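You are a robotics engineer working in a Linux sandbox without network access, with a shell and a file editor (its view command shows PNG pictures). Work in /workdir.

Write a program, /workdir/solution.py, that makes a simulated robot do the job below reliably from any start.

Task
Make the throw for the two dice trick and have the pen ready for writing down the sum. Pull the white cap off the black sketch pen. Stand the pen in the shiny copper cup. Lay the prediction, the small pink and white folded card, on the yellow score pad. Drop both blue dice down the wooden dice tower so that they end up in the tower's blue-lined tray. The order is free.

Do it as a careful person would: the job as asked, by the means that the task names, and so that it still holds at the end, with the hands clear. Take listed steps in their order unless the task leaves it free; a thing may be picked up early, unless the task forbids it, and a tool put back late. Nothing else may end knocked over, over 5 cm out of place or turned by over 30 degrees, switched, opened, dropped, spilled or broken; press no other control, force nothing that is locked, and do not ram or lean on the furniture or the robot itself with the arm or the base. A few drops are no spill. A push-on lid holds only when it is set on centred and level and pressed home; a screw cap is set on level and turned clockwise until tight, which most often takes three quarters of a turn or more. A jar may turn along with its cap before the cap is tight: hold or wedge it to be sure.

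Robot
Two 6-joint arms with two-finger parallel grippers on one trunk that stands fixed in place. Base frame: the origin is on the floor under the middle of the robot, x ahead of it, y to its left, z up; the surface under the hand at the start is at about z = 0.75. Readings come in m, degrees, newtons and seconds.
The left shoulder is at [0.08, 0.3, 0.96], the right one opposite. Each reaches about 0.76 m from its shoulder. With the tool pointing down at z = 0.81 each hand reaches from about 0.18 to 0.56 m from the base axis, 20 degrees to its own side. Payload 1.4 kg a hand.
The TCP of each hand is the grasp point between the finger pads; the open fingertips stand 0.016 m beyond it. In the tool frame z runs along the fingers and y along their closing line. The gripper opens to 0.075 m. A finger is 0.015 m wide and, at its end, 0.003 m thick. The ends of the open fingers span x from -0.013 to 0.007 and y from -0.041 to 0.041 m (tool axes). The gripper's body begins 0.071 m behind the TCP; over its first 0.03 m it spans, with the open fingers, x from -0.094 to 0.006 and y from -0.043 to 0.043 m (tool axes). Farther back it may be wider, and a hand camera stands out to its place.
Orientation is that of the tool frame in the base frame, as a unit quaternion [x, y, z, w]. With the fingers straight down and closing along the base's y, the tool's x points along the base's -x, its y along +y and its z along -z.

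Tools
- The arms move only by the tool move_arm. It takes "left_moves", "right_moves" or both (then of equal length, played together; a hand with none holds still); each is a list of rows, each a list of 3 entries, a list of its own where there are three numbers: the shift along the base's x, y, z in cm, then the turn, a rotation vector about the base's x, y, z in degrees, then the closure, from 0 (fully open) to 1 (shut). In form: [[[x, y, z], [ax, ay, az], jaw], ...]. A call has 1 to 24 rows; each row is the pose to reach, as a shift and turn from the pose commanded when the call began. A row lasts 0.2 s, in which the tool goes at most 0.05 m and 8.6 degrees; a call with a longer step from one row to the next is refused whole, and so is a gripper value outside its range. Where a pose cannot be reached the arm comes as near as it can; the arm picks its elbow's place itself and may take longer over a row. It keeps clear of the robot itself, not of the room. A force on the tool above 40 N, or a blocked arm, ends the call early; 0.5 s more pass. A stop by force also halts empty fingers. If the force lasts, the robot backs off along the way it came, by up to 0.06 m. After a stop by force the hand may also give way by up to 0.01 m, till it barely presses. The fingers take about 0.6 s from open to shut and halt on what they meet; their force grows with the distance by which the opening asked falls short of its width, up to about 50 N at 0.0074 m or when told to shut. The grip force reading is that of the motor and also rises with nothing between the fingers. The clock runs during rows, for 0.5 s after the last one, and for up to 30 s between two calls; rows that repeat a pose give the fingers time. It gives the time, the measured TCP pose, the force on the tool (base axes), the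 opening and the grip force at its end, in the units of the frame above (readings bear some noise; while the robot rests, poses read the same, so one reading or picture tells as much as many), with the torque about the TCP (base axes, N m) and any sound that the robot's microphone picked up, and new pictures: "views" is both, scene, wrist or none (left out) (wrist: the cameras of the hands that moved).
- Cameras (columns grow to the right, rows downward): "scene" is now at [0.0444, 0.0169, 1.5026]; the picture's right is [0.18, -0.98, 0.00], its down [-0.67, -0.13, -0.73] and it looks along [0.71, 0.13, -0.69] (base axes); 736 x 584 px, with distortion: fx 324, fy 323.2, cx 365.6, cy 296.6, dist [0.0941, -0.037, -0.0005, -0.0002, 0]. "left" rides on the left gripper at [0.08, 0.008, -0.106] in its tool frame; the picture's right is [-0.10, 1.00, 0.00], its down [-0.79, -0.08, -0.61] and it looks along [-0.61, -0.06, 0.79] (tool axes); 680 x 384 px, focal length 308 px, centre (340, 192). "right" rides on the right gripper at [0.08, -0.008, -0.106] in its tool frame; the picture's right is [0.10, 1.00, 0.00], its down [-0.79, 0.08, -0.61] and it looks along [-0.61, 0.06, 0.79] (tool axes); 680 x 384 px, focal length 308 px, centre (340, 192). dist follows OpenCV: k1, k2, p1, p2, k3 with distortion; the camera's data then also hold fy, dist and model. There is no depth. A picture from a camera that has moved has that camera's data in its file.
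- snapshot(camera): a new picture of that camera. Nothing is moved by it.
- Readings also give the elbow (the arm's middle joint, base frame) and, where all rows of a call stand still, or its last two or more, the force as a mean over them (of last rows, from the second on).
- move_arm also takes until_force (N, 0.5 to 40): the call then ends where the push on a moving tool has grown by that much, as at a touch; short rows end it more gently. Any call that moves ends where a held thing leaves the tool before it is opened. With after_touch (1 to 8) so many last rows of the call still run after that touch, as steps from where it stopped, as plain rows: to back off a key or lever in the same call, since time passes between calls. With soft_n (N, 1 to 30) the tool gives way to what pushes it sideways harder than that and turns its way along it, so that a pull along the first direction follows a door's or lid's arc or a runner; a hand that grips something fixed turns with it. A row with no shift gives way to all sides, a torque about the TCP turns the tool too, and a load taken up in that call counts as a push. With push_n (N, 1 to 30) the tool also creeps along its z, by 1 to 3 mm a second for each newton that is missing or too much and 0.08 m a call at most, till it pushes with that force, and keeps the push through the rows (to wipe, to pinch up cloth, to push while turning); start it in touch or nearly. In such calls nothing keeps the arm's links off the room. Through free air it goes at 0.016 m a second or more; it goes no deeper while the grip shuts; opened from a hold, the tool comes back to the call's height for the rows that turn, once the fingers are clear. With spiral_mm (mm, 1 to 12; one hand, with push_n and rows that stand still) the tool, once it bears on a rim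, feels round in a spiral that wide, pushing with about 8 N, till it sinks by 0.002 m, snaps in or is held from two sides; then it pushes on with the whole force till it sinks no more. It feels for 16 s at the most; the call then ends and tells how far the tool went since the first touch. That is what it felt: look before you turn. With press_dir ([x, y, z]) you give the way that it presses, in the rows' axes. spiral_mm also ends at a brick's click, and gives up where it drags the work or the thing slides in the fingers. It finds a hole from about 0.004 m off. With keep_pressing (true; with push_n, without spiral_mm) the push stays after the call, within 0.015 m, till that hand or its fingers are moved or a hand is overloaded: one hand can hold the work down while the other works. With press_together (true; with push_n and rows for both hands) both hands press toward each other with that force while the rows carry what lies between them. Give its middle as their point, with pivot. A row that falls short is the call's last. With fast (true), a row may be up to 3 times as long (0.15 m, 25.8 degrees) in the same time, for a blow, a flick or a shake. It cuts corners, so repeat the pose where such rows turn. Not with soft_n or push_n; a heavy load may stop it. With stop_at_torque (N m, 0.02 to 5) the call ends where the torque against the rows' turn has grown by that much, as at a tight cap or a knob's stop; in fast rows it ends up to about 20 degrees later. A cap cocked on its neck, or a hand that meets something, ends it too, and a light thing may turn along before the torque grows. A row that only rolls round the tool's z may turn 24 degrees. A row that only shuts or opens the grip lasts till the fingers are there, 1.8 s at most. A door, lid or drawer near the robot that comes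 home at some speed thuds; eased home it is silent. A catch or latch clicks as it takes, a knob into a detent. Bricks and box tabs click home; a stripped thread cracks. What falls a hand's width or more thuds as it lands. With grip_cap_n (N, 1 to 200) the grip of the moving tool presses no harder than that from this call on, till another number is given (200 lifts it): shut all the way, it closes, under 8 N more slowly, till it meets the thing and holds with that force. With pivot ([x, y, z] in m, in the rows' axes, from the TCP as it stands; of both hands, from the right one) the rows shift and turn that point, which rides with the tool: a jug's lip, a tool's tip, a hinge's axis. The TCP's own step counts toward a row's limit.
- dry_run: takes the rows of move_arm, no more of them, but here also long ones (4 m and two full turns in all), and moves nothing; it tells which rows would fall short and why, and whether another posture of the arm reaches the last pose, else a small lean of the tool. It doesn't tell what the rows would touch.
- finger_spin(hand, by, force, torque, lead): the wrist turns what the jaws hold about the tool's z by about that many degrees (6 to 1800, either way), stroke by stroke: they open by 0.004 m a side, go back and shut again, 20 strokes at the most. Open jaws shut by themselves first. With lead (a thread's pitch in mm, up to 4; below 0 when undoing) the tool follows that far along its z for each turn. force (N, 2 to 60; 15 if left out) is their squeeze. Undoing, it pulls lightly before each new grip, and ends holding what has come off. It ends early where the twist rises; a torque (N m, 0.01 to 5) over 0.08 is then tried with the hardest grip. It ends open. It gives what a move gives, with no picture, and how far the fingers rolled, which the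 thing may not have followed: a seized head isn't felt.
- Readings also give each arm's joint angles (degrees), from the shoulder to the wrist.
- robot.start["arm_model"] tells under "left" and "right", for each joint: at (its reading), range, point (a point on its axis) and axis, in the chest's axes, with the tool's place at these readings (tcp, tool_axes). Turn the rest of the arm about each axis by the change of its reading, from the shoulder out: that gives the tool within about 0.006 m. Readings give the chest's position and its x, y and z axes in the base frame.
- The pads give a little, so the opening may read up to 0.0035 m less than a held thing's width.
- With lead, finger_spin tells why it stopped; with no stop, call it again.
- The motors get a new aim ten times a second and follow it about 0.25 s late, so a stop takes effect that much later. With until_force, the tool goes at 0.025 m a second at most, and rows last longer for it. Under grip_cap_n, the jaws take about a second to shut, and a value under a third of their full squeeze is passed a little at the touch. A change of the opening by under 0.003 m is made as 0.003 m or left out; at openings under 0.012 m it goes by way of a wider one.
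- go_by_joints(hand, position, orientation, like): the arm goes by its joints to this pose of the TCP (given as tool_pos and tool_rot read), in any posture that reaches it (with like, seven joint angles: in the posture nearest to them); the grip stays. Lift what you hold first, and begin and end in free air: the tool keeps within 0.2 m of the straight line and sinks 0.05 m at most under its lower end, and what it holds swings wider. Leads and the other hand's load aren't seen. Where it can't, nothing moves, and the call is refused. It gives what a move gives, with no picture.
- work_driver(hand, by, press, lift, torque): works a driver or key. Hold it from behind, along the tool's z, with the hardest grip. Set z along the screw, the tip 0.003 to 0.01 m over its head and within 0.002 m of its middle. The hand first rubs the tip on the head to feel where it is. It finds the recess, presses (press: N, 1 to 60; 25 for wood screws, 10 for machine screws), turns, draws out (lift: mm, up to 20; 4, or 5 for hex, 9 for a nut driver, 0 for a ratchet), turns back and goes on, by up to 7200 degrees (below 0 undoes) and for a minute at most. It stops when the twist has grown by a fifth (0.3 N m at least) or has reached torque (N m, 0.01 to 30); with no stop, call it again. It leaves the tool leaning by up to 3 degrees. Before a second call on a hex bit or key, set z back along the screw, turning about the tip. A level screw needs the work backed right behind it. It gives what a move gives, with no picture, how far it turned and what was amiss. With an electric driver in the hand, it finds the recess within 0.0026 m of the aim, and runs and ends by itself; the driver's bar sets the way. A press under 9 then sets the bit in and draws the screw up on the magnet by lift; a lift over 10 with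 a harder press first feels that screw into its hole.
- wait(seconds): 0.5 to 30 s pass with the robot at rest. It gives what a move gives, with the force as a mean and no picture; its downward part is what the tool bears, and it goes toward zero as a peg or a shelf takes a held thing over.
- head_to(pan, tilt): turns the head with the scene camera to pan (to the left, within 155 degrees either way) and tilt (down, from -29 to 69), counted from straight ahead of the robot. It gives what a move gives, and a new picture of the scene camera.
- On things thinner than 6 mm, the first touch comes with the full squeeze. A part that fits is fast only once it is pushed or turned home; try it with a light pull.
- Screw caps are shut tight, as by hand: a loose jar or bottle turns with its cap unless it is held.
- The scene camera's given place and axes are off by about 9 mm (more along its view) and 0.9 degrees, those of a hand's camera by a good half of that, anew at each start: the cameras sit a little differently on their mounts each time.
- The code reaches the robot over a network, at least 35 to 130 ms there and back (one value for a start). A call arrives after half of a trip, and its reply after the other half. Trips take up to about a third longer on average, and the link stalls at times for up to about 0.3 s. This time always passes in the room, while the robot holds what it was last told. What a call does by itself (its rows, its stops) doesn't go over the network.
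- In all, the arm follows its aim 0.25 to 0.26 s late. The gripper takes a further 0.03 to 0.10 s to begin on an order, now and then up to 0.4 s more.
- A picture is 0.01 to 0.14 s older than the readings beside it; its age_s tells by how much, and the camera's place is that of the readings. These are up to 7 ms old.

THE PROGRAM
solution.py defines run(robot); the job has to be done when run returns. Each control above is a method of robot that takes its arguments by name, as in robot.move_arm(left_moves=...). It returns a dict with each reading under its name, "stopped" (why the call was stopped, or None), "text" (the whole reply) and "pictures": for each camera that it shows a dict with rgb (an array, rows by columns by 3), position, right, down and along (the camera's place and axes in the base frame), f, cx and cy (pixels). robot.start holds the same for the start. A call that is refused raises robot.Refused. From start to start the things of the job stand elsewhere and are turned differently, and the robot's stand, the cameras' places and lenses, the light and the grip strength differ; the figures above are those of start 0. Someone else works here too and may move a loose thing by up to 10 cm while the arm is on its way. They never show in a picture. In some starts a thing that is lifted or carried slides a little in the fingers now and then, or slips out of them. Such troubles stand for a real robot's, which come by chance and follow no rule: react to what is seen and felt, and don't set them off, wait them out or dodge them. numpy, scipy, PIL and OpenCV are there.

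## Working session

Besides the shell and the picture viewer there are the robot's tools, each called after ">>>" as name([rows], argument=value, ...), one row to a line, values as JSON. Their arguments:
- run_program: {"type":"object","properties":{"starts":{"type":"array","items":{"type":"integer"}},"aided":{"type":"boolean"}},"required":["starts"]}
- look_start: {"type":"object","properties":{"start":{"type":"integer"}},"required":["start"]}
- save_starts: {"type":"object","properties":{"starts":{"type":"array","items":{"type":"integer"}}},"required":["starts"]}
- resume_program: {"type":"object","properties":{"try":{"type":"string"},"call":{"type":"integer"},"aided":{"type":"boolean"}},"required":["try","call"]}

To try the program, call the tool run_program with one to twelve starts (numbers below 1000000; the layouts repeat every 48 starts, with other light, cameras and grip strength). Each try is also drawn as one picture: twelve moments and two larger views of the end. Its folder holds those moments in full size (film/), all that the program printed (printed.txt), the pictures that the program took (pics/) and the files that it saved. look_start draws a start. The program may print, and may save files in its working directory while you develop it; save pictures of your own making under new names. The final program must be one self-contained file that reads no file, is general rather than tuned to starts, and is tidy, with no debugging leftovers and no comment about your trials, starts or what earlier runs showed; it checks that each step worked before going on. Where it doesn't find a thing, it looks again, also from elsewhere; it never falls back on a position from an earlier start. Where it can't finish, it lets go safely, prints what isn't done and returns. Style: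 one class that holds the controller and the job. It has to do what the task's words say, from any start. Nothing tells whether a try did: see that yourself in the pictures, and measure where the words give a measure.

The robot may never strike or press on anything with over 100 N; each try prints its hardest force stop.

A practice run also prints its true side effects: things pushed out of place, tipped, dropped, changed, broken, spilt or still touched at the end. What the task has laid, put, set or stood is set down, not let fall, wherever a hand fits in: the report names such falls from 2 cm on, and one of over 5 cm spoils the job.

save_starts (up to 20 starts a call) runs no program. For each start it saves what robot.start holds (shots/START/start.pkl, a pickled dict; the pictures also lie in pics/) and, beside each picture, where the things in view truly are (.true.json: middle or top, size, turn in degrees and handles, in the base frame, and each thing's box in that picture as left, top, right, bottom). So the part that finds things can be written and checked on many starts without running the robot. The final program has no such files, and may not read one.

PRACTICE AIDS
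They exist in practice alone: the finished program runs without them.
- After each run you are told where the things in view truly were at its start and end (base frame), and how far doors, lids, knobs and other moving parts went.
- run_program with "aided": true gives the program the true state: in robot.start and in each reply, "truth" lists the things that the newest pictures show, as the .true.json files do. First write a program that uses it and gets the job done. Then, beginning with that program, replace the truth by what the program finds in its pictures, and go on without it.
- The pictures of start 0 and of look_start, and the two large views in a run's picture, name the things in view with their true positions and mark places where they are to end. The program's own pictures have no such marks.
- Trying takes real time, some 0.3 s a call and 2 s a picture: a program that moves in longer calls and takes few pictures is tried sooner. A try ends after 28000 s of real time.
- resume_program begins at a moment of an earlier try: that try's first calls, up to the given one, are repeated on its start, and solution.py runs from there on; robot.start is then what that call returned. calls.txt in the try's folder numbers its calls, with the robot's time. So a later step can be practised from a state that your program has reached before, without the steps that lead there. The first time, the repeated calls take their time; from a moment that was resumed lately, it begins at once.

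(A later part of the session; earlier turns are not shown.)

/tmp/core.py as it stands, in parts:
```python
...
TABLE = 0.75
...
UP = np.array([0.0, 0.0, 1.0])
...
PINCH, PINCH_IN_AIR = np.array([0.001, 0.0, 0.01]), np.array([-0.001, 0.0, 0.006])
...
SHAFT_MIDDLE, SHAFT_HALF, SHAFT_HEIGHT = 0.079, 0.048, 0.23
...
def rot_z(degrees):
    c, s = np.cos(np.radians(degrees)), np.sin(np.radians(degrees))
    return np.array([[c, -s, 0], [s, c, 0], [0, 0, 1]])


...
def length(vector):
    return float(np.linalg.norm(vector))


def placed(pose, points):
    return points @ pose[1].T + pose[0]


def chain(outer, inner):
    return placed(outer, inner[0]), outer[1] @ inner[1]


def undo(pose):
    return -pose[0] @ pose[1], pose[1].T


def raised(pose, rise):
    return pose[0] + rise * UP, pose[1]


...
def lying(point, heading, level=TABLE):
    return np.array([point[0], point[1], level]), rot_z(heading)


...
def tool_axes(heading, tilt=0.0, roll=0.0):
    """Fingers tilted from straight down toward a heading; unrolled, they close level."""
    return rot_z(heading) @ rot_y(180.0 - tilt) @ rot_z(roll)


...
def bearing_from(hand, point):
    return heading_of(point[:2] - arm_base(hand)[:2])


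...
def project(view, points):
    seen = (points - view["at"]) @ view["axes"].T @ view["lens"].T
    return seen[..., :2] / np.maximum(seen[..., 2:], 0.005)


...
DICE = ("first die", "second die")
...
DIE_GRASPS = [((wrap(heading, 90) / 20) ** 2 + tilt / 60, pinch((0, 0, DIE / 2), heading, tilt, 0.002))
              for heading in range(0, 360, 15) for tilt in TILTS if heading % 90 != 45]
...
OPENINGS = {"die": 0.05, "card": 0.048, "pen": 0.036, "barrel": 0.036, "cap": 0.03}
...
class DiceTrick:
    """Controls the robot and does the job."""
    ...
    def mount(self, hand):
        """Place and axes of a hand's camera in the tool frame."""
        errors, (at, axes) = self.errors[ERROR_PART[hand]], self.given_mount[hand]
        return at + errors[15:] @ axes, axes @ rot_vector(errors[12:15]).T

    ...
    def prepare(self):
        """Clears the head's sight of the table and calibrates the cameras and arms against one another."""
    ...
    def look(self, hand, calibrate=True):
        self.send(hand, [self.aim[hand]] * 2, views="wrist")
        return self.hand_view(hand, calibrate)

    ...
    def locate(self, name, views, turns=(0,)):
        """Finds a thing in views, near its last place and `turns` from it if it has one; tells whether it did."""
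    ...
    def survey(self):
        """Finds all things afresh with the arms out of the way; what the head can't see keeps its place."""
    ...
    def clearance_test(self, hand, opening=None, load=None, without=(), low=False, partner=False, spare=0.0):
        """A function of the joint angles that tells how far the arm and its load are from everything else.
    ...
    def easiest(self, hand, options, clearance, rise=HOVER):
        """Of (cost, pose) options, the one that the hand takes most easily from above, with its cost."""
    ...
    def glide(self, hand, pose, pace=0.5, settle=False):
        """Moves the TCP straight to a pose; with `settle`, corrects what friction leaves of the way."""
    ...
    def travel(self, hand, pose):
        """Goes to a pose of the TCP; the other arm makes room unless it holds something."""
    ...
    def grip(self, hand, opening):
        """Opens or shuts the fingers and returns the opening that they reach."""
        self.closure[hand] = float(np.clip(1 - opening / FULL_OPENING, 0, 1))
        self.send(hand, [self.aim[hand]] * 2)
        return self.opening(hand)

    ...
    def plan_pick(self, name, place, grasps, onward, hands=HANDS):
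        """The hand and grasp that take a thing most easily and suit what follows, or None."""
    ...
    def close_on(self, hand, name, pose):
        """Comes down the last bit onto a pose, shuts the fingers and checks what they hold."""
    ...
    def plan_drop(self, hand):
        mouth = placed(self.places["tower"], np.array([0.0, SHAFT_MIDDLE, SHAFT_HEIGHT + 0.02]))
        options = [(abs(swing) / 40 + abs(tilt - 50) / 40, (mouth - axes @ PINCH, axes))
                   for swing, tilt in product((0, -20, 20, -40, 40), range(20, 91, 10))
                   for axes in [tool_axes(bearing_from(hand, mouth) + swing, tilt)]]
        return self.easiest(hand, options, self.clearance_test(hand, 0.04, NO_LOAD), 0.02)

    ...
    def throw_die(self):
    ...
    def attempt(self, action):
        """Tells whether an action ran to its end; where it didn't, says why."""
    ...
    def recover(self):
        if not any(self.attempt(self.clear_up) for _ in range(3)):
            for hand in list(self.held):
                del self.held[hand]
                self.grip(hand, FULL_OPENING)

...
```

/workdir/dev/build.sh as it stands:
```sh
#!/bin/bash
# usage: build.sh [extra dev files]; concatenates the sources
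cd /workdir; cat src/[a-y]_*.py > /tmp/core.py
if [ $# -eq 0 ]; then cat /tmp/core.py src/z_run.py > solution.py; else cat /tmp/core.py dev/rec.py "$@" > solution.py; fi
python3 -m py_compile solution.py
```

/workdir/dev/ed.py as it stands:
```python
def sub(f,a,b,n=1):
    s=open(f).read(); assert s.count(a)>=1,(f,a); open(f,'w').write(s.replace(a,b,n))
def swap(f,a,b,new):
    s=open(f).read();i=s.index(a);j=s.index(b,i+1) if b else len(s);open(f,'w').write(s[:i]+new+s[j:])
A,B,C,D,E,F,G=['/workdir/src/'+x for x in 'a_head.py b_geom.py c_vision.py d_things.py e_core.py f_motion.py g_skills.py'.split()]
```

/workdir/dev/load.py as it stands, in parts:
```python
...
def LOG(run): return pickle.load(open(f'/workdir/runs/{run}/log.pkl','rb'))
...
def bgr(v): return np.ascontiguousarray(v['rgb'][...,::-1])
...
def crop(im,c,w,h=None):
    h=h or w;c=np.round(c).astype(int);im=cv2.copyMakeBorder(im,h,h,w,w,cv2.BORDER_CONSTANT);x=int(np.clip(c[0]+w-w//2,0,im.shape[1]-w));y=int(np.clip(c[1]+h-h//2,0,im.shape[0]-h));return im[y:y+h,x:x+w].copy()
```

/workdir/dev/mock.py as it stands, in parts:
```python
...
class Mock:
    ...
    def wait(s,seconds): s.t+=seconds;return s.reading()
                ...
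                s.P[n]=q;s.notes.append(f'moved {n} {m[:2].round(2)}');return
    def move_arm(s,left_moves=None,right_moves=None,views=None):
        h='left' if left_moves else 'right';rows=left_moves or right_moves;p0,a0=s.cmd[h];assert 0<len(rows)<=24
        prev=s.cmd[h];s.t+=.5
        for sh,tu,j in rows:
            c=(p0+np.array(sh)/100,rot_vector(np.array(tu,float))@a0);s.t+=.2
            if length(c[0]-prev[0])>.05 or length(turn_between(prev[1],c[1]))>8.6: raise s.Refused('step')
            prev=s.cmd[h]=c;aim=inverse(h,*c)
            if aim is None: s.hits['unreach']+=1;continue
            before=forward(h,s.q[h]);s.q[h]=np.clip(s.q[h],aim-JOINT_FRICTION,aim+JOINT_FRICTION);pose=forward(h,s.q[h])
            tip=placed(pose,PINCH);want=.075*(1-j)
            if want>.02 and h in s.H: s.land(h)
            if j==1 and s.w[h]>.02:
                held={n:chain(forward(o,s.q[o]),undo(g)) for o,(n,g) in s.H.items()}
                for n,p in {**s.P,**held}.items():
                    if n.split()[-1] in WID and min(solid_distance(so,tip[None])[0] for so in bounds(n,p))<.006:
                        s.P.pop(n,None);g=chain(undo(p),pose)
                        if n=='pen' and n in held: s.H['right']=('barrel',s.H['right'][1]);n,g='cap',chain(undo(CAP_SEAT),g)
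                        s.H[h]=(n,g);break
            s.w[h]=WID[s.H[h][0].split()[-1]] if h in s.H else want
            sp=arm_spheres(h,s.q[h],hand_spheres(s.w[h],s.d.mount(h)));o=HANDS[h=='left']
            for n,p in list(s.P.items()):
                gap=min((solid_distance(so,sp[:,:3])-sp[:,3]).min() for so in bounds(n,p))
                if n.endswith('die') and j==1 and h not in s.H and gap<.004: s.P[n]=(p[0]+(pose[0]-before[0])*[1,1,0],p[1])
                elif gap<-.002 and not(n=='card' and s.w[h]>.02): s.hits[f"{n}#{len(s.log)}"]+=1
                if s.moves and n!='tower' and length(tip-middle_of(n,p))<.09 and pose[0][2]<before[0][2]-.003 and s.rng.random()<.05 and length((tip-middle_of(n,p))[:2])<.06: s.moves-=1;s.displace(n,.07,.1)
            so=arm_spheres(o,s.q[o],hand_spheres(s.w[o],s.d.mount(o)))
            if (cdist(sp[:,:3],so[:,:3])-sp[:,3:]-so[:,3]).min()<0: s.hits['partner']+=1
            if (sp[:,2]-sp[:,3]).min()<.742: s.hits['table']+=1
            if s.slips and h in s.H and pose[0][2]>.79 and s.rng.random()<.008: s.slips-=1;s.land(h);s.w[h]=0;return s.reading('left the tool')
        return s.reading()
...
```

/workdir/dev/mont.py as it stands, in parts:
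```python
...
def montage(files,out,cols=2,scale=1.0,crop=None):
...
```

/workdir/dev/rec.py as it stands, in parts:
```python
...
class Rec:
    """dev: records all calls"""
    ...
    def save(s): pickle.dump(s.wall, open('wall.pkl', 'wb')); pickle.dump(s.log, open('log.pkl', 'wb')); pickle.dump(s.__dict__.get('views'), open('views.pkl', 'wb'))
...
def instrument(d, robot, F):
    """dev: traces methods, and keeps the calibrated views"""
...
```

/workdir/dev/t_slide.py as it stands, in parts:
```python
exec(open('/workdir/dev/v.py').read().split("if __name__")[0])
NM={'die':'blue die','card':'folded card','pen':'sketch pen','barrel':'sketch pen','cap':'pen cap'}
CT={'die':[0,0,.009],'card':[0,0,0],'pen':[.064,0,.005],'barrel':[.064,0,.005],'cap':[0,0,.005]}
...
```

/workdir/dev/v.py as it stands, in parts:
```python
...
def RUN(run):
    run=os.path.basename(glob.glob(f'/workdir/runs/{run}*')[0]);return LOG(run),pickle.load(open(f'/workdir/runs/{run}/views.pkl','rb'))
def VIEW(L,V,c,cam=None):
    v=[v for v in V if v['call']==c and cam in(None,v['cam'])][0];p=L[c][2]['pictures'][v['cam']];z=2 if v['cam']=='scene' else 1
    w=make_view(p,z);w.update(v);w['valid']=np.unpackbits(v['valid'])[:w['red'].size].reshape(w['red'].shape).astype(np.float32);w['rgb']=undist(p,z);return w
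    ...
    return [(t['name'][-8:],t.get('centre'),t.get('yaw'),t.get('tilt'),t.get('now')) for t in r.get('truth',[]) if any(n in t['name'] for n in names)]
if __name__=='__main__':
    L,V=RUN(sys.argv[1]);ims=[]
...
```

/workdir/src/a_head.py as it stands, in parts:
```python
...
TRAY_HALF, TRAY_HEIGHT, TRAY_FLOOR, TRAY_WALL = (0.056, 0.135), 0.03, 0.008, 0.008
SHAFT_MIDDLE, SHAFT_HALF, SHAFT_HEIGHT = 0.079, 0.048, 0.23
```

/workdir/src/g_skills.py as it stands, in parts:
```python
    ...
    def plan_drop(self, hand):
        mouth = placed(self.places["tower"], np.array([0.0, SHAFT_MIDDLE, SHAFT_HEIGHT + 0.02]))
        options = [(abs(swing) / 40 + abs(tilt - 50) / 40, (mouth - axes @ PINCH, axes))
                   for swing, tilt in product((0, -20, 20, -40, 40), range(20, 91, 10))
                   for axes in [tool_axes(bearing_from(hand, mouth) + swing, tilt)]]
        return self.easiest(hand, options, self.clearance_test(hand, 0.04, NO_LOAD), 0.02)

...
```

View /workdir/view/a.png

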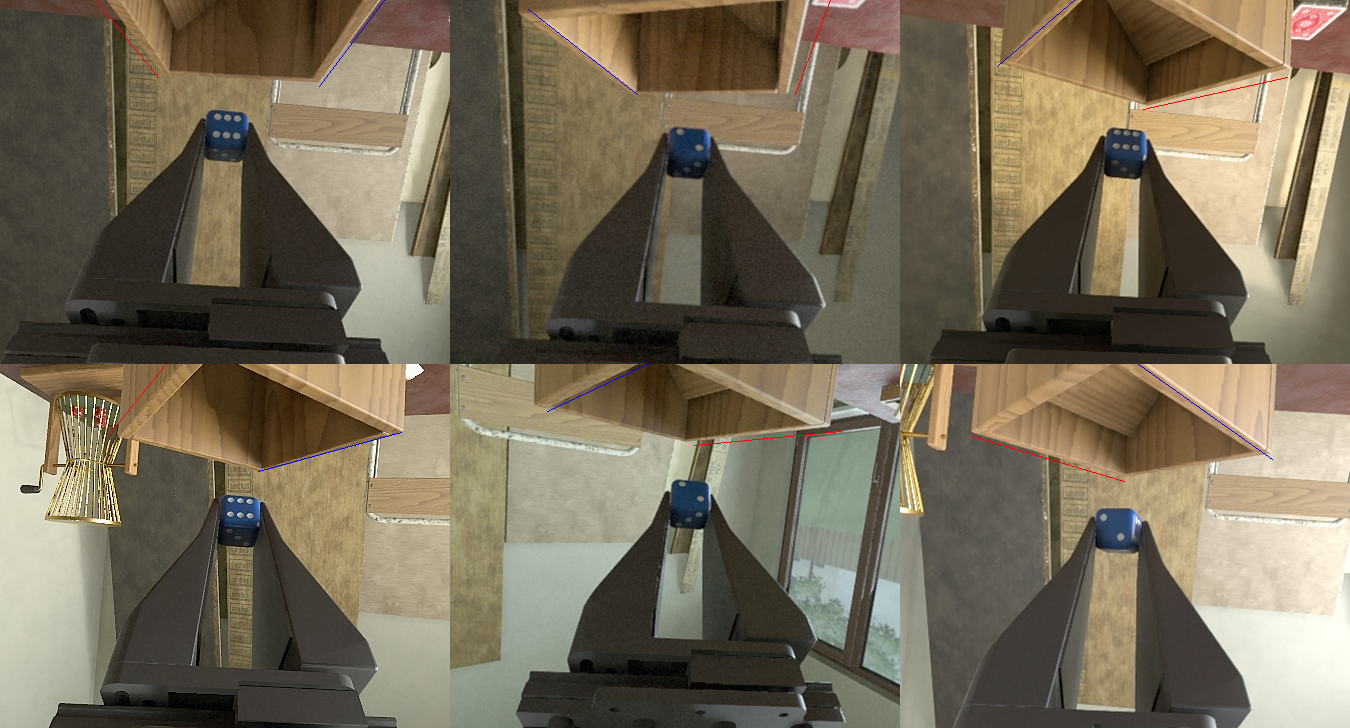

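```bash
cd /workdir; cat > dev/t_drop.py <<'EOF'
exec(open('/workdir/dev/v.py').read().split("if __name__")[0])
rows=[]
for run in sys.argv[1:]:
    L,V=RUN(run);T=[t for t in L[0][2]['truth'] if 'tower' in t['name']][0];TP=undo(lying(T['centre'],T['yaw']))
    for c in range(1,len(L)-1):
        if L[c+1][0]=='wait' and L[c][0]=='move_arm' and L[c+1][1]['seconds']>1.2:
            D=lambda c:[placed(TP,np.array(t['centre']))*1e3 for t in L[c][2].get('truth',[]) if 'blue die' in t['name']]
            hi=[d for d in D(c-1) if d[2]>150]
            if not hi: continue
            old=[d for d in D(c-1) if d[2]<150];new=lambda c:[d.round().astype(int).tolist() for d in D(c) if all(length(d-o)>14 for o in old)]
            v=[v for v in V if v['call']<c][-1];mine=placed(undo(v['places']['tower']),placed(v['poses'][list(v['held'])[0]],PINCH))*1e3
            h=[l[7:] for k in(c,c+1) for l in L[k][2]['text'].splitlines() if 'heard' in l]
            rows.append((hi[0][1],f"{run[4:]:12} true {hi[0].round().astype(int).tolist()} mine {mine[:2].round().astype(int).tolist()} t{L[c][2]['time']-L[c-1][2]['time']:.1f} {new(c)} -> {new(c+1)} {h or ''}"))
for _,s in sorted(rows): print(s.replace(', ',','))
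EOF
python3 dev/t_drop.py $(ls runs | grep "^0\(18\|19\|20\)")
```

```text
start432058  true [5,71,245] mine [0,78] t1.2 [[28,-88,16]] -> [[30,-91,15]] 
start13      true [5,72,244] mine [1,79] t1.2 [[-2,-73,18]] -> [[-6,-65,15]] 
start13      true [5,73,243] mine [0,79] t1.1 [[51,-272,18]] -> [[39,-304,9]] 
start13      true [5,73,246] mine [-1,79] t1.2 [[-36,-203,11]] -> [[-67,-176,9]] 
start0       true [-1,74,248] mine [1,79] t1.3 [[-27,-109,15],[-4,-60,17]] -> [[-27,-109,15],[-8,-58,15]] 
start7       true [2,74,246] mine [-1,79] t1.2 [[33,12,18]] -> [[33,14,15]] 
start13      true [3,75,241] mine [0,77] t1.2 [[-32,-115,15]] -> [[-32,-115,15]] 
start3       true [1,75,252] mine [0,78] t1.6 [[28,-116,15],[32,-86,16]] -> [[28,-116,15],[32,-88,15]] 
start53      true [-1,75,258] mine [0,78] t1.2 [[-10,-24,18]] -> [[7,14,15]] 
start0       true [-2,75,246] mine [-1,79] t1.2 [[-29,-63,17]] -> [[-30,-62,15]] 
start203635  true [2,75,252] mine [0,79] t1.2 [[-8,-114,16]] -> [[-14,-110,15]] ['thud']
start203635  true [2,75,252] mine [0,79] t1.2 [[-87,-493,52]] -> [[-164,-748,9]] 
start432058  true [3,76,253] mine [0,79] t1.2 [[-10,-3,15]] -> [[-10,-3,15]] 
start24824   true [6,76,246] mine [1,78] t1.1 [[-37,-34,15],[-16,-87,16]] -> [[-37,-34,15],[-16,-87,15]] 
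start720015  true [-5,76,243] mine [0,79] t1.2 [[29,0,15]] -> [[29,0,15]] 
start3       true [4,76,251] mine [1,79] t1.6 [[6,-85,17]] -> [[6,-82,15]] 
start203635  true [1,76,253] mine [1,80] t1.1 [[95,-260,13]] -> [[120,-408,9]] 
start53      true [-3,76,249] mine [0,78] t1.1 [[-8,-97,20]] -> [[0,-84,15]] 
start18      true [-3,76,246] mine [0,78] t1.2 [[29,-60,24]] -> [[13,-47,15]] 
start18      true [-3,76,250] mine [0,79] t1.2 [[1,-62,15]] -> [[1,-62,15]] 
start57      true [1,76,248] mine [0,78] t1.2 [[-23,-82,16]] -> [[-23,-81,15]] 
start7       true [-7,77,250] mine [1,78] t1.2 [[11,-74,22]] -> [[17,-87,15]] 
start3710    true [8,77,246] mine [2,80] t1.1 [[-35,-100,15]] -> [[-35,-100,15]] 
start3710    true [7,78,247] mine [1,79] t1.1 [[9,-98,18]] -> [[-2,-102,15]] 
start57      true [1,78,248] mine [0,79] t1.2 [[28,-38,19]] -> [[20,-26,15]] 
start16      true [4,78,248] mine [1,79] t1.1 [[-21,-92,21]] -> [[-11,-93,15]] 
start24824   true [4,78,246] mine [0,79] t1.2 [[-33,-69,17]] -> [[-31,-66,15]] ['thud']
start16      true [3,78,254] mine [1,79] t1.2 [[36,-102,18]] -> [[23,-99,15]] ['thud']
start52      true [-10,79,253] mine [-1,78] t1.2 [[-11,-99,16]] -> [[-10,-98,15]] ['thud']
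start52      true [-8,80,249] mine [-1,79] t1.1 [[20,-15,20]] -> [[-16,-38,15]] 
start16001   true [-8,81,250] mine [-1,79] t1.2 [[17,-52,19]] -> [[23,-38,15]] 
start16001   true [-10,81,249] mine [0,79] t1.2 [[-8,31,19]] -> [[-9,17,15]] 
start4849    true [-3,83,244] mine [0,78] t1.2 [[-15,-88,17]] -> [[-14,-87,15]] 
start11      true [8,83,245] mine [1,79] t1.2 [[-15,-85,20]] -> [[-15,-93,15]] ['thud,thud']
start11      true [7,84,251] mine [1,79] t1.1 [[23,-95,16]] -> [[23,-95,15]] 
start720015  true [-9,85,241] mine [2,78] t1.3 [[16,-32,17]] -> [[16,-31,15]] 
start4849    true [-3,85,247] mine [1,78] t1.2 [[4,-114,17]] -> [[10,-111,15]] 
start2       true [-5,87,250] mine [-1,79] t1.2 [[14,-105,17]] -> [[14,-106,15]] 
start96150   true [-5,88,247] mine [-1,80] t1.2 [[-26,-77,17]] -> [[-34,-62,15]] 
start2       true [-6,88,250] mine [0,80] t1.2 [[6,-58,20]] -> [[33,-31,15]] 
start96150   true [-4,89,247] mine [-1,78] t1.1 [[22,-84,15]] -> [[22,-84,15]] 
```

```bash
cd /workdir; cat > /tmp/e.py <<'EOF'
exec(open('/workdir/dev/ed.py').read())
sub(G,"np.array([0.0, SHAFT_MIDDLE, SHAFT_HEIGHT + 0.02])","np.array([0.0, TOP_BAFFLE, SHAFT_HEIGHT + 0.02])")
sub(A,"SHAFT_MIDDLE, SHAFT_HALF, SHAFT_HEIGHT = 0.079, 0.048, 0.23","SHAFT_MIDDLE, SHAFT_HALF, SHAFT_HEIGHT, TOP_BAFFLE = 0.079, 0.048, 0.23, 0.095")
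EOF
python3 /tmp/e.py; cat > dev/exp9.py <<'EOF'
_bounds = bounds
def bounds(name, place):
    if name != 'tower': return _bounds(name, place)
    B = lambda c, h: (placed(place, np.array(c)), place[1], np.array(h), 0.0)
    return [_bounds(name, place)[0], B((.052, 0, .015), (.002, .135, .013)), B((-.052, 0, .015), (.002, .135, .013)), B((0, -.131, .015), (.056, .002, .013))]
OPENINGS['die'] = 0.036
def run(robot):
    robot = Rec(robot); LOGF = open('dev.txt', 'w')
    d = DiceTrick(robot); instrument(d, robot, LOGF)
    T = [t for t in robot.start['truth'] if 'tower' in t['name']][0]; TP = undo(lying(T['centre'], T['yaw']))
    try:
        d.prepare(); d.survey()
        mouth = placed(d.places['tower'], np.array([0, SHAFT_MIDDLE, SHAFT_HEIGHT]))
        opts = []
        for sw, tilt, roll, dist, dx in product(range(-60, 61, 20), range(-15, 90, 15), (0, 90, -90, 110, -110), (.13, .17), (0, .02, .05)):
            ax = tool_axes(bearing_from('right', mouth) + sw, tilt, roll); at, ca = d.mount('right')
            cam = mouth + dist*UP - dx*rot_z(bearing_from('right', mouth))[:, 0]; s = (mouth - .06*UP - cam) @ ax @ ca.T
            if s[2] > 0 and abs(s[0]/s[2]) < .7 and -.35 < s[1]/s[2] < -.1 + .3*(abs(s[0]/s[2]) < .1): opts.append((20*dx, (cam - ax @ at, ax)))
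        pose = d.easiest('right', opts, d.clearance_test('right', spare=.01), 0.)[1]
        if pose is not None: d.travel('right', pose); d.look('right', False); LOGF.write('TOP LOOK\n')
        n = 0
        for step in range(22):
            def go():
                d.survey()
                if any(k in d.places for k in DICE): d.throw_die(); return
                dice = [t for t in robot.log[-1][2]['truth'] if 'blue die' in t['name']]
                for t in dice:
                    loc = chain(TP, lying(t['centre'], t['yaw'], TABLE + .006))
                    if abs(loc[0][0]) > .06 or abs(loc[0][1]) > .14: continue
                    d.places['first die'] = chain(d.places['tower'], loc)
                    plan = d.plan_pick('first die', d.places['first die'], DIE_GRASPS, lambda h, _: d.plan_drop(h))
                    if plan is None: del d.places['first die']; continue
                    h, g = plan; d.grip(h, .036); pose = chain(d.places['first die'], g)
                    d.travel(h, raised(pose, .06)); v = d.look(h); p = d.places.pop('first die')
                    d.locate('tower', [v]); p = chain(d.places['tower'], loc); pose = chain(p, g)
                    d.glide(h, raised(pose, .035), settle=True); d.close_on(h, 'first die', pose)
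                    d.held[h] = 'first die', g; d.glide(h, raised(pose, .06))
                    pose = d.plan_drop(h)[1]; d.travel(h, raised(pose, .02)); d.look(h); d.glide(h, raised(pose, .012), settle=True); d.glide(h, pose)
                    del d.held[h]; d.grip(h, .04); robot.wait(seconds=1.5); return
                raise StopIteration
            if not d.attempt(go): d.recover()
    except StopIteration: pass
    except Exception:
        LOGF.write(traceback.format_exc()); print(traceback.format_exc()[-300:])
    finally:
        robot.save(); LOGF.close()
EOF
dev/build.sh dev/exp9.py; python3 -c "print([s+48*k for s,k in zip((12,9,10,19,13,3),(1,2,3,4,5,6))])"
```

```text
[60, 105, 154, 211, 253, 291]
```

>>> run_program(starts=[60,105,154,203635,13,291], aided=true)

```text
start 60: the program ran to its end; ended at 185 s after 81 calls; force stops 0; side effects: die on the floor; picture: runs/021_start60/film.png
truly, at the start (base frame, m): black sketch pen middle [0.345, 0.094, 0.755], turned -85.0 degrees; folded card middle [0.378, 0.356, 0.75], turned 126.0 degrees; score pad middle [0.549, 0.103, 0.754], turned -80.0 degrees; blue die middle [0.458, -0.128, 0.759], turned -160.0 degrees; dice tower middle [0.467, -0.302, 0.865], turned -60.0 degrees; blue die middle [0.642, -0.134, 0.759], turned -80.0 degrees; folded card leaf middle [0.384, 0.361, 0.764], turned to 0.3 degrees (shut -50.0, open 120.0); conjuring cup middle [0.309, 0.246, 0.79], turned 50.0 degrees; pen cap middle [0.34, 0.151, 0.755], turned -85.0 degrees; dice drawer middle [0.429, 0.55, 0.643], slid to 0.0 (shut 0.0, open 0.3); paper drawer middle [0.429, -0.55, 0.643], slid to 0.0 (shut 0.0, open 0.3); white die middle [0.535, 0.645, 0.758], turned -40.0 degrees
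truly, at the end (base frame, m): black sketch pen middle [0.345, 0.094, 0.755], turned -85.0 degrees; folded card middle [0.378, 0.356, 0.75], turned 126.0 degrees; score pad middle [0.549, 0.103, 0.754], turned -80.0 degrees; blue die middle [0.348, -0.326, 0.765], turned 27.0 degrees; dice tower middle [0.467, -0.302, 0.865], turned -60.0 degrees; blue die middle [-0.044, -0.076, 0.009], turned 7.0 degrees; dice tray middle [0.345, 0.735, 0.769], turned -88.0 degrees; folded card leaf middle [0.384, 0.361, 0.764], turned to 0.3 degrees (shut -50.0, open 120.0); conjuring cup middle [0.309, 0.246, 0.79], turned 50.0 degrees; paper drawer middle [0.429, -0.55, 0.643], slid to 0.0 (shut 0.0, open 0.3); dice drawer middle [0.429, 0.55, 0.643], slid to 0.0 (shut 0.0, open 0.3); white die middle [0.5, 0.7, 0.758], turned -78.0 degrees
truly, parts that move: folded card leaf turns from -50 (shut) to 120 (open) degrees: 0.3 at the start, 0.3 to 0.3 on the way, 0.3 at the end; dice drawer slides from 0 (shut) to 300 (open) mm: 0 at the start, 0 to 0 on the way, 0 at the end; paper drawer slides from 0 (shut) to 300 (open) mm: 0 at the start, 0 to 0 on the way, 0 at the end; card box tongue turns from 0 (shut) to 95 (open) degrees: -7 at the start, -7 to -7 on the way, -7 at the end; card box flap turns from 0 (shut) to 90 (open) degrees: 37 at the start, 37 to 37 on the way, 37 at the end; card box right tab turns from 90 (shut) to 95 (open) degrees: 80 at the start, 80 to 80 on the way, 80 at the end

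start 105: the program ran to its end; ended at 357 s after 146 calls; force stops 0; side effects: none; picture: runs/021_start105/film.png
truly, at the start (base frame, m): black sketch pen middle [0.345, 0.144, 0.755], turned -85.0 degrees; copper cup top [0.301, 0.359, 0.754], turned 77.0 degrees; folded card middle [0.457, 0.293, 0.75], turned -50.0 degrees; score pad middle [0.654, 0.107, 0.754], turned 137.0 degrees; blue die middle [0.459, 0.159, 0.759], turned 101.0 degrees; dice tower middle [0.503, -0.29, 0.865], turned -136.0 degrees; blue die middle [0.502, 0.05, 0.759], turned -105.0 degrees; folded card leaf middle [0.452, 0.289, 0.764], turned to 0.3 degrees (shut -50.0, open 120.0); conjuring cup middle [0.301, 0.359, 0.79], turned 77.0 degrees; pen cap middle [0.34, 0.201, 0.755], turned -85.0 degrees; paper drawer middle [0.429, -0.5, 0.643], slid to 0.0 (shut 0.0, open 0.3)
truly, at the end (base frame, m): black sketch pen middle [0.345, 0.144, 0.755], turned -85.0 degrees; score pad middle [0.654, 0.107, 0.754], turned 137.0 degrees; blue die middle [0.455, -0.193, 0.765], turned 111.0 degrees; dice tower middle [0.503, -0.29, 0.865], turned -136.0 degrees; blue die middle [0.413, -0.234, 0.765], turned 99.0 degrees; conjuring cup middle [0.301, 0.359, 0.79], turned 77.0 degrees; dice tray middle [0.345, 0.785, 0.769], turned -88.0 degrees; dice drawer middle [0.429, 0.6, 0.643], slid to 0.0 (shut 0.0, open 0.3); coin middle [0.46, -0.75, 0.751], turned -90.0 degrees; paper drawer middle [0.429, -0.5, 0.643], slid to 0.0 (shut 0.0, open 0.3); folded card leaf middle [0.452, 0.289, 0.764], turned to 0.3 degrees (shut -50.0, open 120.0); coin middle [0.485, -0.722, 0.751], turned -10.0 degrees; pen cap middle [0.34, 0.201, 0.755], turned -85.0 degrees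; white die middle [0.5, 0.75, 0.758], turned -78.0 degrees
truly, parts that move: folded card leaf turns from -50 (shut) to 120 (open) degrees: 0.3 at the start, 0.3 to 0.3 on the way, 0.3 at the end; paper drawer slides from 0 (shut) to 300 (open) mm: 0 at the start, 0 to 0 on the way, 0 at the end; dice drawer slides from 0 (shut) to 300 (open) mm: 0 at the start, 0 to 0 on the way, 0 at the end; card box tongue turns from 0 (shut) to 95 (open) degrees: -7 at the start, -7 to -7 on the way, -7 at the end; card box right tab turns from 90 (shut) to 95 (open) degrees: 80 at the start, 80 to 80 on the way, 80 at the end; card box flap turns from 0 (shut) to 90 (open) degrees: 37 at the start, 37 to 37 on the way, 37 at the end; dice cage turns from 0 (shut) to 180 (open) degrees: 0 at the start, 0 to 0 on the way, 0 at the end

start 154: the program ran to its end; ended at 424 s after 169 calls; force stops 0; side effects: none; picture: runs/021_start154/film.png
truly, at the start (base frame, m): black sketch pen middle [0.345, 0.094, 0.755], turned -85.0 degrees; folded card middle [0.496, 0.291, 0.75], turned -71.0 degrees; score pad middle [0.538, 0.067, 0.754], turned -72.0 degrees; blue die middle [0.398, -0.063, 0.759], turned -93.0 degrees; dice tower middle [0.513, -0.266, 0.865], turned -128.0 degrees; blue die middle [0.657, 0.02, 0.759], turned 118.0 degrees; conjuring cup middle [0.304, 0.322, 0.79], turned 8.0 degrees; folded card leaf middle [0.489, 0.289, 0.764], turned to 0.3 degrees (shut -50.0, open 120.0); pen cap middle [0.34, 0.151, 0.755], turned -85.0 degrees; dice drawer middle [0.429, 0.55, 0.643], slid to 0.0 (shut 0.0, open 0.3); card box tongue middle [0.794, -0.236, 0.769], turned to -7.0 degrees (shut 0.0, open 95.0); card box flap middle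 [0.793, -0.235, 0.758], turned to 37.0 degrees (shut 0.0, open 90.0); card box middle [0.824, -0.277, 0.76], turned -144.0 degrees
truly, at the end (base frame, m): black sketch pen middle [0.345, 0.094, 0.755], turned -85.0 degrees; score pad middle [0.538, 0.067, 0.754], turned -72.0 degrees; blue die middle [0.483, -0.285, 0.765], turned 58.0 degrees; dice tower middle [0.513, -0.266, 0.865], turned -128.0 degrees; blue die middle [0.472, -0.267, 0.765], turned -145.0 degrees; conjuring cup middle [0.304, 0.322, 0.79], turned 8.0 degrees; dice tray middle [0.345, 0.735, 0.769], turned -88.0 degrees; paper drawer middle [0.429, -0.55, 0.643], slid to 0.0 (shut 0.0, open 0.3); dice drawer middle [0.429, 0.55, 0.643], slid to 0.0 (shut 0.0, open 0.3); white die middle [0.5, 0.7, 0.758], turned -78.0 degrees; white die middle [0.535, 0.645, 0.758], turned -40.0 degrees; coin middle [0.46, -0.8, 0.751], turned -90.0 degrees
truly, parts that move: folded card leaf turns from -50 (shut) to 120 (open) degrees: 0.3 at the start, 0.3 to 0.3 on the way, 0.3 at the end; dice drawer slides from 0 (shut) to 300 (open) mm: 0 at the start, 0 to 0 on the way, 0 at the end; card box tongue turns from 0 (shut) to 95 (open) degrees: -7 at the start, -7 to -7 on the way, -7 at the end; card box flap turns from 0 (shut) to 90 (open) degrees: 37 at the start, 37 to 37 on the way, 37 at the end; paper drawer slides from 0 (shut) to 300 (open) mm: 0 at the start, 0 to 0 on the way, 0 at the end

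start 203635: the program ran to its end; ended at 473 s after 197 calls; force stops 0; side effects: none; picture: runs/021_start203635/film.png
truly, at the start (base frame, m): black sketch pen middle [0.345, 0.144, 0.755], turned -85.0 degrees; copper cup top [0.344, 0.302, 0.754], turned 24.0 degrees; folded card middle [0.414, 0.184, 0.75], turned -135.0 degrees; score pad middle [0.549, 0.27, 0.754], turned 8.0 degrees; blue die middle [0.436, 0.105, 0.759], turned 169.0 degrees; dice tower middle [0.537, -0.219, 0.865], turned -174.0 degrees; blue die middle [0.52, 0.061, 0.759], turned 127.0 degrees; conjuring cup middle [0.344, 0.302, 0.79], turned 24.0 degrees; folded card leaf middle [0.409, 0.189, 0.764], turned to 0.3 degrees (shut -50.0, open 120.0); pen cap middle [0.34, 0.201, 0.755], turned -85.0 degrees; paper drawer middle [0.429, -0.5, 0.643], slid to 0.0 (shut 0.0, open 0.3)
truly, at the end (base frame, m): black sketch pen middle [0.345, 0.144, 0.755], turned -85.0 degrees; folded card middle [0.414, 0.184, 0.75], turned -135.0 degrees; score pad middle [0.549, 0.27, 0.754], turned 8.0 degrees; blue die middle [0.567, -0.144, 0.765], turned -76.0 degrees; dice tower middle [0.538, -0.217, 0.865], turned -174.0 degrees; blue die middle [0.554, -0.116, 0.765], turned -109.0 degrees; conjuring cup middle [0.344, 0.302, 0.79], turned 24.0 degrees; dice tray middle [0.345, 0.785, 0.769], turned -88.0 degrees; dice drawer middle [0.429, 0.6, 0.643], slid to 0.0 (shut 0.0, open 0.3); coin middle [0.46, -0.75, 0.751], turned -90.0 degrees; paper drawer middle [0.429, -0.5, 0.643], slid to 0.0 (shut 0.0, open 0.3); coin middle [0.485, -0.722, 0.751], turned -10.0 degrees; white die middle [0.5, 0.75, 0.758], turned -78.0 degrees; pen cap middle [0.34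, 0.201, 0.755], turned -85.0 degrees; coin middle [0.472, -0.782, 0.751], turned -50.0 degrees; white die middle [0.535, 0.695, 0.758], turned -40.0 degrees
truly, parts that move: folded card leaf turns from -50 (shut) to 120 (open) degrees: 0.3 at the start, 0.3 to 0.3 on the way, 0.3 at the end; paper drawer slides from 0 (shut) to 300 (open) mm: 0 at the start, 0 to 0 on the way, 0 at the end; dice drawer slides from 0 (shut) to 300 (open) mm: 0 at the start, 0 to 0 on the way, 0 at the end; card box tongue turns from 0 (shut) to 95 (open) degrees: -7 at the start, -7 to -7 on the way, -7 at the end; card box flap turns from 0 (shut) to 90 (open) degrees: 37 at the start, 37 to 37 on the way, 37 at the end; card box right tab turns from 90 (shut) to 95 (open) degrees: 80 at the start, 80 to 80 on the way, 80 at the end; dice cage turns from 0 (shut) to 180 (open) degrees: 0 at the start, 0 to 0 on the way, 0 at the end
Setback: the right hand missed the first die

start 13: the program ran to its end; ended at 294 s after 129 calls; force stops 0; side effects: none; picture: runs/021_start13/film.png
truly, at the start (base frame, m): black sketch pen middle [0.445, 0.044, 0.755], turned -85.0 degrees; copper cup top [0.359, 0.101, 0.754], turned -54.0 degrees; score pad middle [0.659, 0.034, 0.754], turned 6.0 degrees; blue die middle [0.599, -0.084, 0.759], turned 133.0 degrees; dice tower middle [0.615, -0.374, 0.865], turned -155.0 degrees; blue die middle [0.761, -0.121, 0.759], turned -137.0 degrees; conjuring cup middle [0.359, 0.101, 0.79], turned -54.0 degrees; pen cap middle [0.44, 0.101, 0.755], turned -85.0 degrees; folded card leaf middle [0.564, 0.168, 0.764], turned to 0.3 degrees (shut -50.0, open 120.0); dice drawer middle [0.529, 0.5, 0.643], slid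 to 0.0 (shut 0.0, open 0.3); white die middle [0.635, 0.595, 0.758], turned -40.0 degrees; paper drawer middle [0.529, -0.6, 0.643], slid to 0.0 (shut 0.0, open 0.3); dice tray middle [0.445, 0.685, 0.769], turned -88.0 degrees; white die middle [0.6, 0.65, 0.758], turned -78.0 degrees
truly, at the end (base frame, m): black sketch pen middle [0.445, 0.044, 0.755], turned -85.0 degrees; copper cup top [0.359, 0.101, 0.754], turned -54.0 degrees; folded card middle [0.571, 0.172, 0.75], turned -60.0 degrees; score pad middle [0.659, 0.034, 0.754], turned 6.0 degrees; blue die middle [0.609, -0.276, 0.765], turned 124.0 degrees; dice tower middle [0.615, -0.374, 0.865], turned -155.0 degrees; blue die middle [0.651, -0.368, 0.765], turned -16.0 degrees; dice tray middle [0.445, 0.685, 0.769], turned -88.0 degrees
truly, parts that move: folded card leaf turns from -50 (shut) to 120 (open) degrees: 0.3 at the start, 0.3 to 0.3 on the way, 0.3 at the end; dice drawer slides from 0 (shut) to 300 (open) mm: 0 at the start, 0 to 0 on the way, 0 at the end; paper drawer slides from 0 (shut) to 300 (open) mm: 0 at the start, 0 to 0 on the way, 0 at the end; card box tongue turns from 0 (shut) to 95 (open) degrees: -7 at the start, -7 to -7 on the way, -7 at the end; card box flap turns from 0 (shut) to 90 (open) degrees: 37 at the start, 37 to 37 on the way, 37 at the end; card box right tab turns from 90 (shut) to 95 (open) degrees: 80 at the start, 80 to 80 on the way, 80 at the end; dice cage turns from 0 (shut) to 180 (open) degrees: 0 at the start, 0 to 0 on the way, 0 at the end

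start 291: the program ran to its end; ended at 289 s after 118 calls; force stops 0; side effects: die on the floor; picture: runs/021_start291/film.png
truly, at the start (base frame, m): black sketch pen middle [0.395, 0.094, 0.755], turned -85.0 degrees; copper cup top [0.444, 0.274, 0.754], turned -100.0 degrees; folded card middle [0.53, 0.216, 0.75], turned -170.0 degrees; score pad middle [0.664, 0.194, 0.754], turned 114.0 degrees; blue die middle [0.427, -0.042, 0.759], turned -93.0 degrees; dice tower middle [0.546, -0.247, 0.865], turned -133.0 degrees; blue die middle [0.56, 0.069, 0.759], turned -114.0 degrees; conjuring cup middle [0.444, 0.274, 0.79], turned -100.0 degrees; folded card leaf middle [0.529, 0.223, 0.764], turned to 0.3 degrees (shut -50.0, open 120.0); pen cap middle [0.39, 0.151, 0.755], turned -85.0 degrees; paper drawer middle [0.479, -0.55, 0.643], slid to 0.0 (shut 0.0, open 0.3); dice drawer middle [0.479, 0.55, 0.643], slid to 0.0 (shut 0.0, open 0.3); white die middle [0.585, 0.645, 0.758], turned -40.0 degrees; white die middle [0.55, 0.7, 0.758], turned -78.0 degrees
truly, at the end (base frame, m): black sketch pen middle [0.395, 0.094, 0.755], turned -85.0 degrees; copper cup top [0.444, 0.274, 0.754], turned -100.0 degrees; folded card middle [0.53, 0.216, 0.75], turned -170.0 degrees; score pad middle [0.664, 0.194, 0.754], turned 114.0 degrees; blue die middle [-0.51, -0.567, 0.009], turned -150.0 degrees; dice tower middle [0.546, -0.247, 0.865], turned -133.0 degrees; blue die middle [0.45, -0.197, 0.765], turned -76.0 degrees; dice tray middle [0.395, 0.735, 0.769], turned -88.0 degrees; conjuring cup middle [0.444, 0.274, 0.79], turned -100.0 degrees
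truly, parts that move: folded card leaf turns from -50 (shut) to 120 (open) degrees: 0.3 at the start, 0.3 to 0.3 on the way, 0.3 at the end; paper drawer slides from 0 (shut) to 300 (open) mm: 0 at the start, 0 to 0 on the way, 0 at the end; dice drawer slides from 0 (shut) to 300 (open) mm: 0 at the start, 0 to 0 on the way, 0 at the end; card box tongue turns from 0 (shut) to 95 (open) degrees: -7 at the start, -7 to -7 on the way, -7 at the end; card box flap turns from 0 (shut) to 90 (open) degrees: 37 at the start, 37 to 37 on the way, 37 at the end
```

```bash
cd /workdir; python3 dev/t_drop.py $(ls runs | grep "^021") | sed 's/ mine [^ ]* t...//'; grep -B2 "TOP LOOK" runs/021*/dev.txt | cut -c1-120 | grep -v "TOP\|--"; python3 - <<'EOF'
exec(open('/workdir/dev/v.py').read().split("if __name__")[0])
import glob,re
ims=[]
for f in sorted(glob.glob('runs/021*/dev.txt')):
    t=open(f).read()
    if 'TOP LOOK' not in t: continue
    c=int(re.findall(r'view(\d+)',t.split('TOP LOOK')[0])[-1]);L,V=RUN(f.split('/')[1]);w=VIEW(L,V,c);im=bgr(w);im=np.uint8(255*(im/255.)**.6).copy();T=w['places']['tower']
    for y,col in ((SHAFT_MIDDLE+SHAFT_HALF,(0,0,255)),(SHAFT_MIDDLE-SHAFT_HALF,(255,0,0))):
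        u=project(w,placed(T,np.array([[-SHAFT_HALF,y,SHAFT_HEIGHT],[SHAFT_HALF,y,SHAFT_HEIGHT]]))).astype(int);cv2.line(im,tuple(u[0].tolist()),tuple(u[1].tolist()),col,1)
    ims.append(crop(im,project(w,placed(T,np.array([0,SHAFT_MIDDLE,.2]))),400,330))
montage(ims,'view/a.png',3)
EOF
```

```text
start154     true [6,86,240] [[33,-12,16]] -> [[33,-12,15]] 
start13      true [7,87,244] [[28,-67,16]] -> [[28,-68,15]] ['thud']
start13      true [4,89,245] [[-37,-103,22]] -> [[-36,-90,15]] ['thud']
start13      true [8,89,242] [[-36,9,16]] -> [[-35,10,15]] 
start154     true [2,89,254] [[-20,-102,17]] -> [[-13,-102,15]] 
start154     true [0,89,248] [[21,-45,15]] -> [[21,-45,15]] ['thud']
start60      true [-6,89,246] [[-55,-220,14]] -> [[-451,-330,-741]] ['thud,thud','thud,thud']
start60      true [-3,91,251] [[-38,-97,18]] -> [[-37,-109,15]] ['thud']
start154     true [3,91,248] [] -> [[26,-29,15]] 
start105     true [3,91,250] [[-13,-111,18]] -> [[-2,-79,15]] 
start203635  true [6,92,252] [[5,-91,17]] -> [[-25,-98,15]] 
start291     true [2,92,250] [[23,-72,16]] -> [[25,-71,15]] 
start105     true [1,92,252] [[3,-93,15],[-26,-60,18]] -> [[3,-93,15],[-9,-57,15]] 
start105     true [4,92,249] [[18,-36,16]] -> [[18,-36,15]] 
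start203635  true [5,92,251] [[-34,-75,23]] -> [[-32,-69,15]] ['thud']
start105     true [5,92,256] [[-33,-103,16]] -> [[-33,-103,15]] ['thud']
start291     true [5,93,245] [[28,-103,17]] -> [[29,-104,15]] 
start291     true [3,93,250] [[-17,-32,19]] -> [[-7,-32,15]] 
start13      true [5,93,241] [[15,-74,17]] -> [[15,-73,15]] 
start203635  true [6,93,251] [[34,-37,17]] -> [[32,-32,15]] 
start154     true [1,93,253] [[-10,-80,17]] -> [[-7,-75,15]] 
start105     true [3,93,251] [[4,-100,15]] -> [[4,-100,15]] ['thud']
start154     true [-1,93,250] [[-11,-110,18]] -> [[-14,-99,15]] 
start154     true [-2,94,255] [[-24,-94,16]] -> [[-25,-95,15]] ['thud']
start203635  true [8,94,253] [[1,-65,18]] -> [[3,-66,15]] 
start291     true [3,94,251] [[147,-94,12]] -> [[954,-554,-741]] ['thud']
start203635  true [0,96,251] [[-3,-51,17]] -> [[2,-51,15]] 
start105     true [5,96,248] [[-16,-114,15],[26,-103,15]] -> [[-16,-114,15],[26,-103,15]] ['thud']
start203635  true [0,97,253] [[-15,-20,21]] -> [[-29,-25,15]] ['thud']
start203635  true [0,98,253] [[49,-131,47]] -> [[83,-189,9]] 
runs/021_start105/dev.txt- travel right [600, -288, 1038]h-267t45 ->  err [0.3, 0.9, -1.7] F [5.0, 1.7, 2.5] #18 0.1s
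runs/021_start105/dev.txt- hand_view right False -> view19 play [0.0, 0.0, 0.0, 0.0, 0.0, 0.0] #19 0.0s
runs/021_start154/dev.txt- travel right [594, -267, 1057]h-264t45 ->  err [-0.5, 2.2, -2.2] F [10.9, 2.7, 3.1] #19 0.1s
runs/021_start154/dev.txt- hand_view right False -> view20 play [0.0, 0.0, 0.0, 0.0, 0.0, 0.0] #20 0.0s
runs/021_start203635/dev.txt- travel right [570, -279, 1056]h78t45 ->  err [-0.9, 0.1, -2.1] F [6.0, 2.0, 3.0] #18 0.1s
runs/021_start203635/dev.txt- hand_view right False -> view19 play [0.0, 0.0, 0.0, 0.0, 0.0, 0.0] #19 0.0s
runs/021_start291/dev.txt- travel right [623, -249, 1057]h-262t45 ->  err [-0.1, 1.1, -2.2] F [6.0, 1.6, 2.7] #18 0.1s
runs/021_start291/dev.txt- hand_view right False -> view19 play [0.0, 0.0, 0.0, 0.0, 0.0, 0.0] #19 0.0s
runs/021_start60/dev.txt- travel right [585, -279, 1064]h-73t45 ->  err [1.3, -0.3, -0.2] F [-5.5, 1.1, -3.1] #18 0.1s
runs/021_start60/dev.txt- hand_view right False -> view19 play [0.0, 0.0, 0.0, 0.0, 0.0, 0.0] #19 0.0s
```

View /workdir/view/a.png

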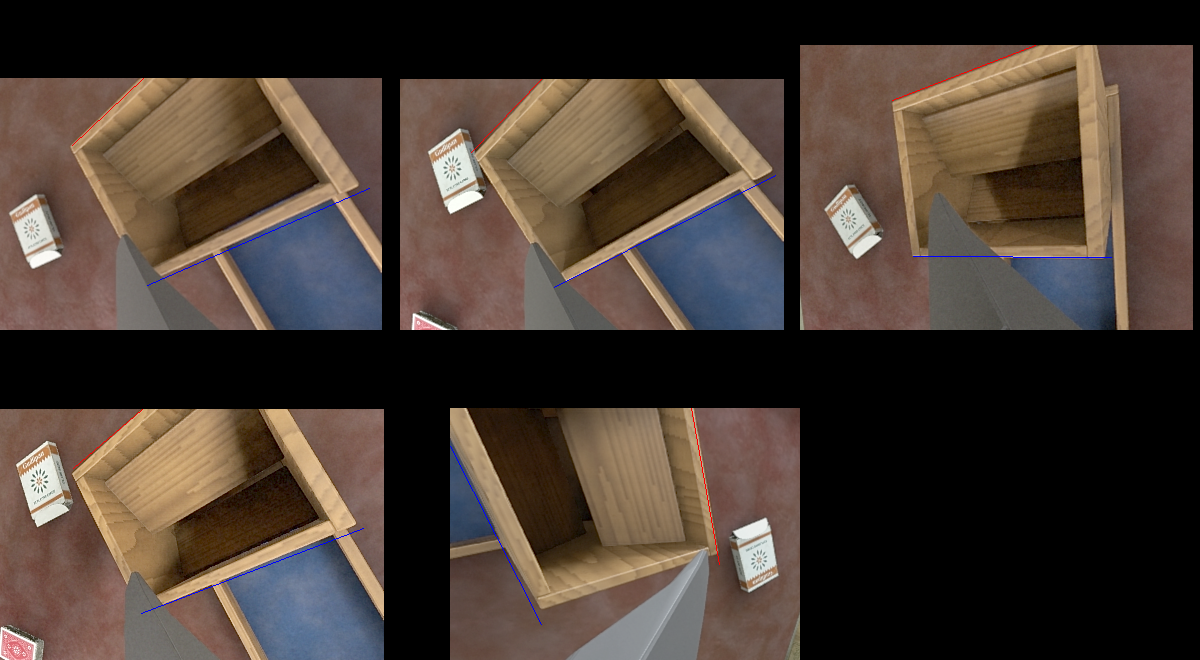

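```bash
cd /workdir; python3 - <<'EOF'
exec(open('/workdir/dev/v.py').read().split("if __name__")[0])
import glob
for f in sorted(glob.glob('runs/0[12]*/log.pkl')):
    run=f.split('/')[1];L=LOG(run);d=[]
    for a,b in zip(L[1:],L[2:]):
        if b[0]=='move_arm' and 'time' in a[2] and 'time' in b[2] and b[1].get('views')=='wrist': d.append(b[2]['time']-a[2]['time']-.9)
    T=[t for t in L[0][2]['truth'] if 'tower' in t['name']][0]
    d=np.array(d);print(run,f"{d[d<np.median(d)+.15].mean():.3f}",T['centre'][:2],T['yaw'],end=' | ')
print([k for k in L[20][2] ], L[20][2]['time'])
EOF
```

```text
018_start0 0.062 [0.635, -0.199] -105.0 | 018_start13 0.079 [0.615, -0.374] -155.0 | 018_start18 0.093 [0.609, -0.184] -78.0 | 018_start52 0.067 [0.566, -0.239] -38.0 | 019_start11 0.065 [0.543, -0.385] 133.0 | 019_start12 0.123 [0.467, -0.302] -60.0 | 019_start16 0.081 [0.562, -0.244] -178.0 | 019_start2 0.103 [0.617, -0.331] 26.0 | 019_start3 0.063 [0.546, -0.247] -133.0 | 019_start53 0.058 [0.601, -0.247] -107.0 | 019_start57 0.071 [0.503, -0.29] -136.0 | 019_start7 0.058 [0.61, -0.076] -69.0 | 020_start16001 0.065 [0.543, -0.335] -30.0 | 020_start203635 0.068 [0.537, -0.219] -174.0 | 020_start24824 0.064 [0.672, -0.285] -179.0 | 020_start3710 0.051 [0.635, -0.225] -177.0 | 020_start432058 0.097 [0.513, -0.266] -128.0 | 020_start4849 0.126 [0.677, -0.336] 23.0 | 020_start720015 0.129 [0.629, -0.072] -9.0 | 020_start96150 0.064 [0.602, -0.287] 19.0 | 021_start105 0.065 [0.503, -0.29] -136.0 | 021_start13 0.070 [0.615, -0.374] -155.0 | 021_start154 0.092 [0.513, -0.266] -128.0 | 021_start203635 0.062 [0.537, -0.219] -174.0 | 021_start291 0.111 [0.546, -0.247] -133.0 | 021_start60 0.087 [0.467, -0.302] -60.0 | ['stopped', 'text', 'time', 'left_tool_pos', 'left_tool_rot', 'left_force',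 'left_ft_torque', 'left_width', 'left_gripper_force', 'left_joint angles', 'left_elbow', 'right_tool_pos', 'right_tool_rot', 'right_force', 'right_ft_torque', 'right_width', 'right_gripper_force', 'right_joint angles', 'right_elbow', "right joints allow a turn about the tool's z of", 'chest position', 'chest axes', 'head pan, tilt', 'truth', 'pictures'] 65.2
```

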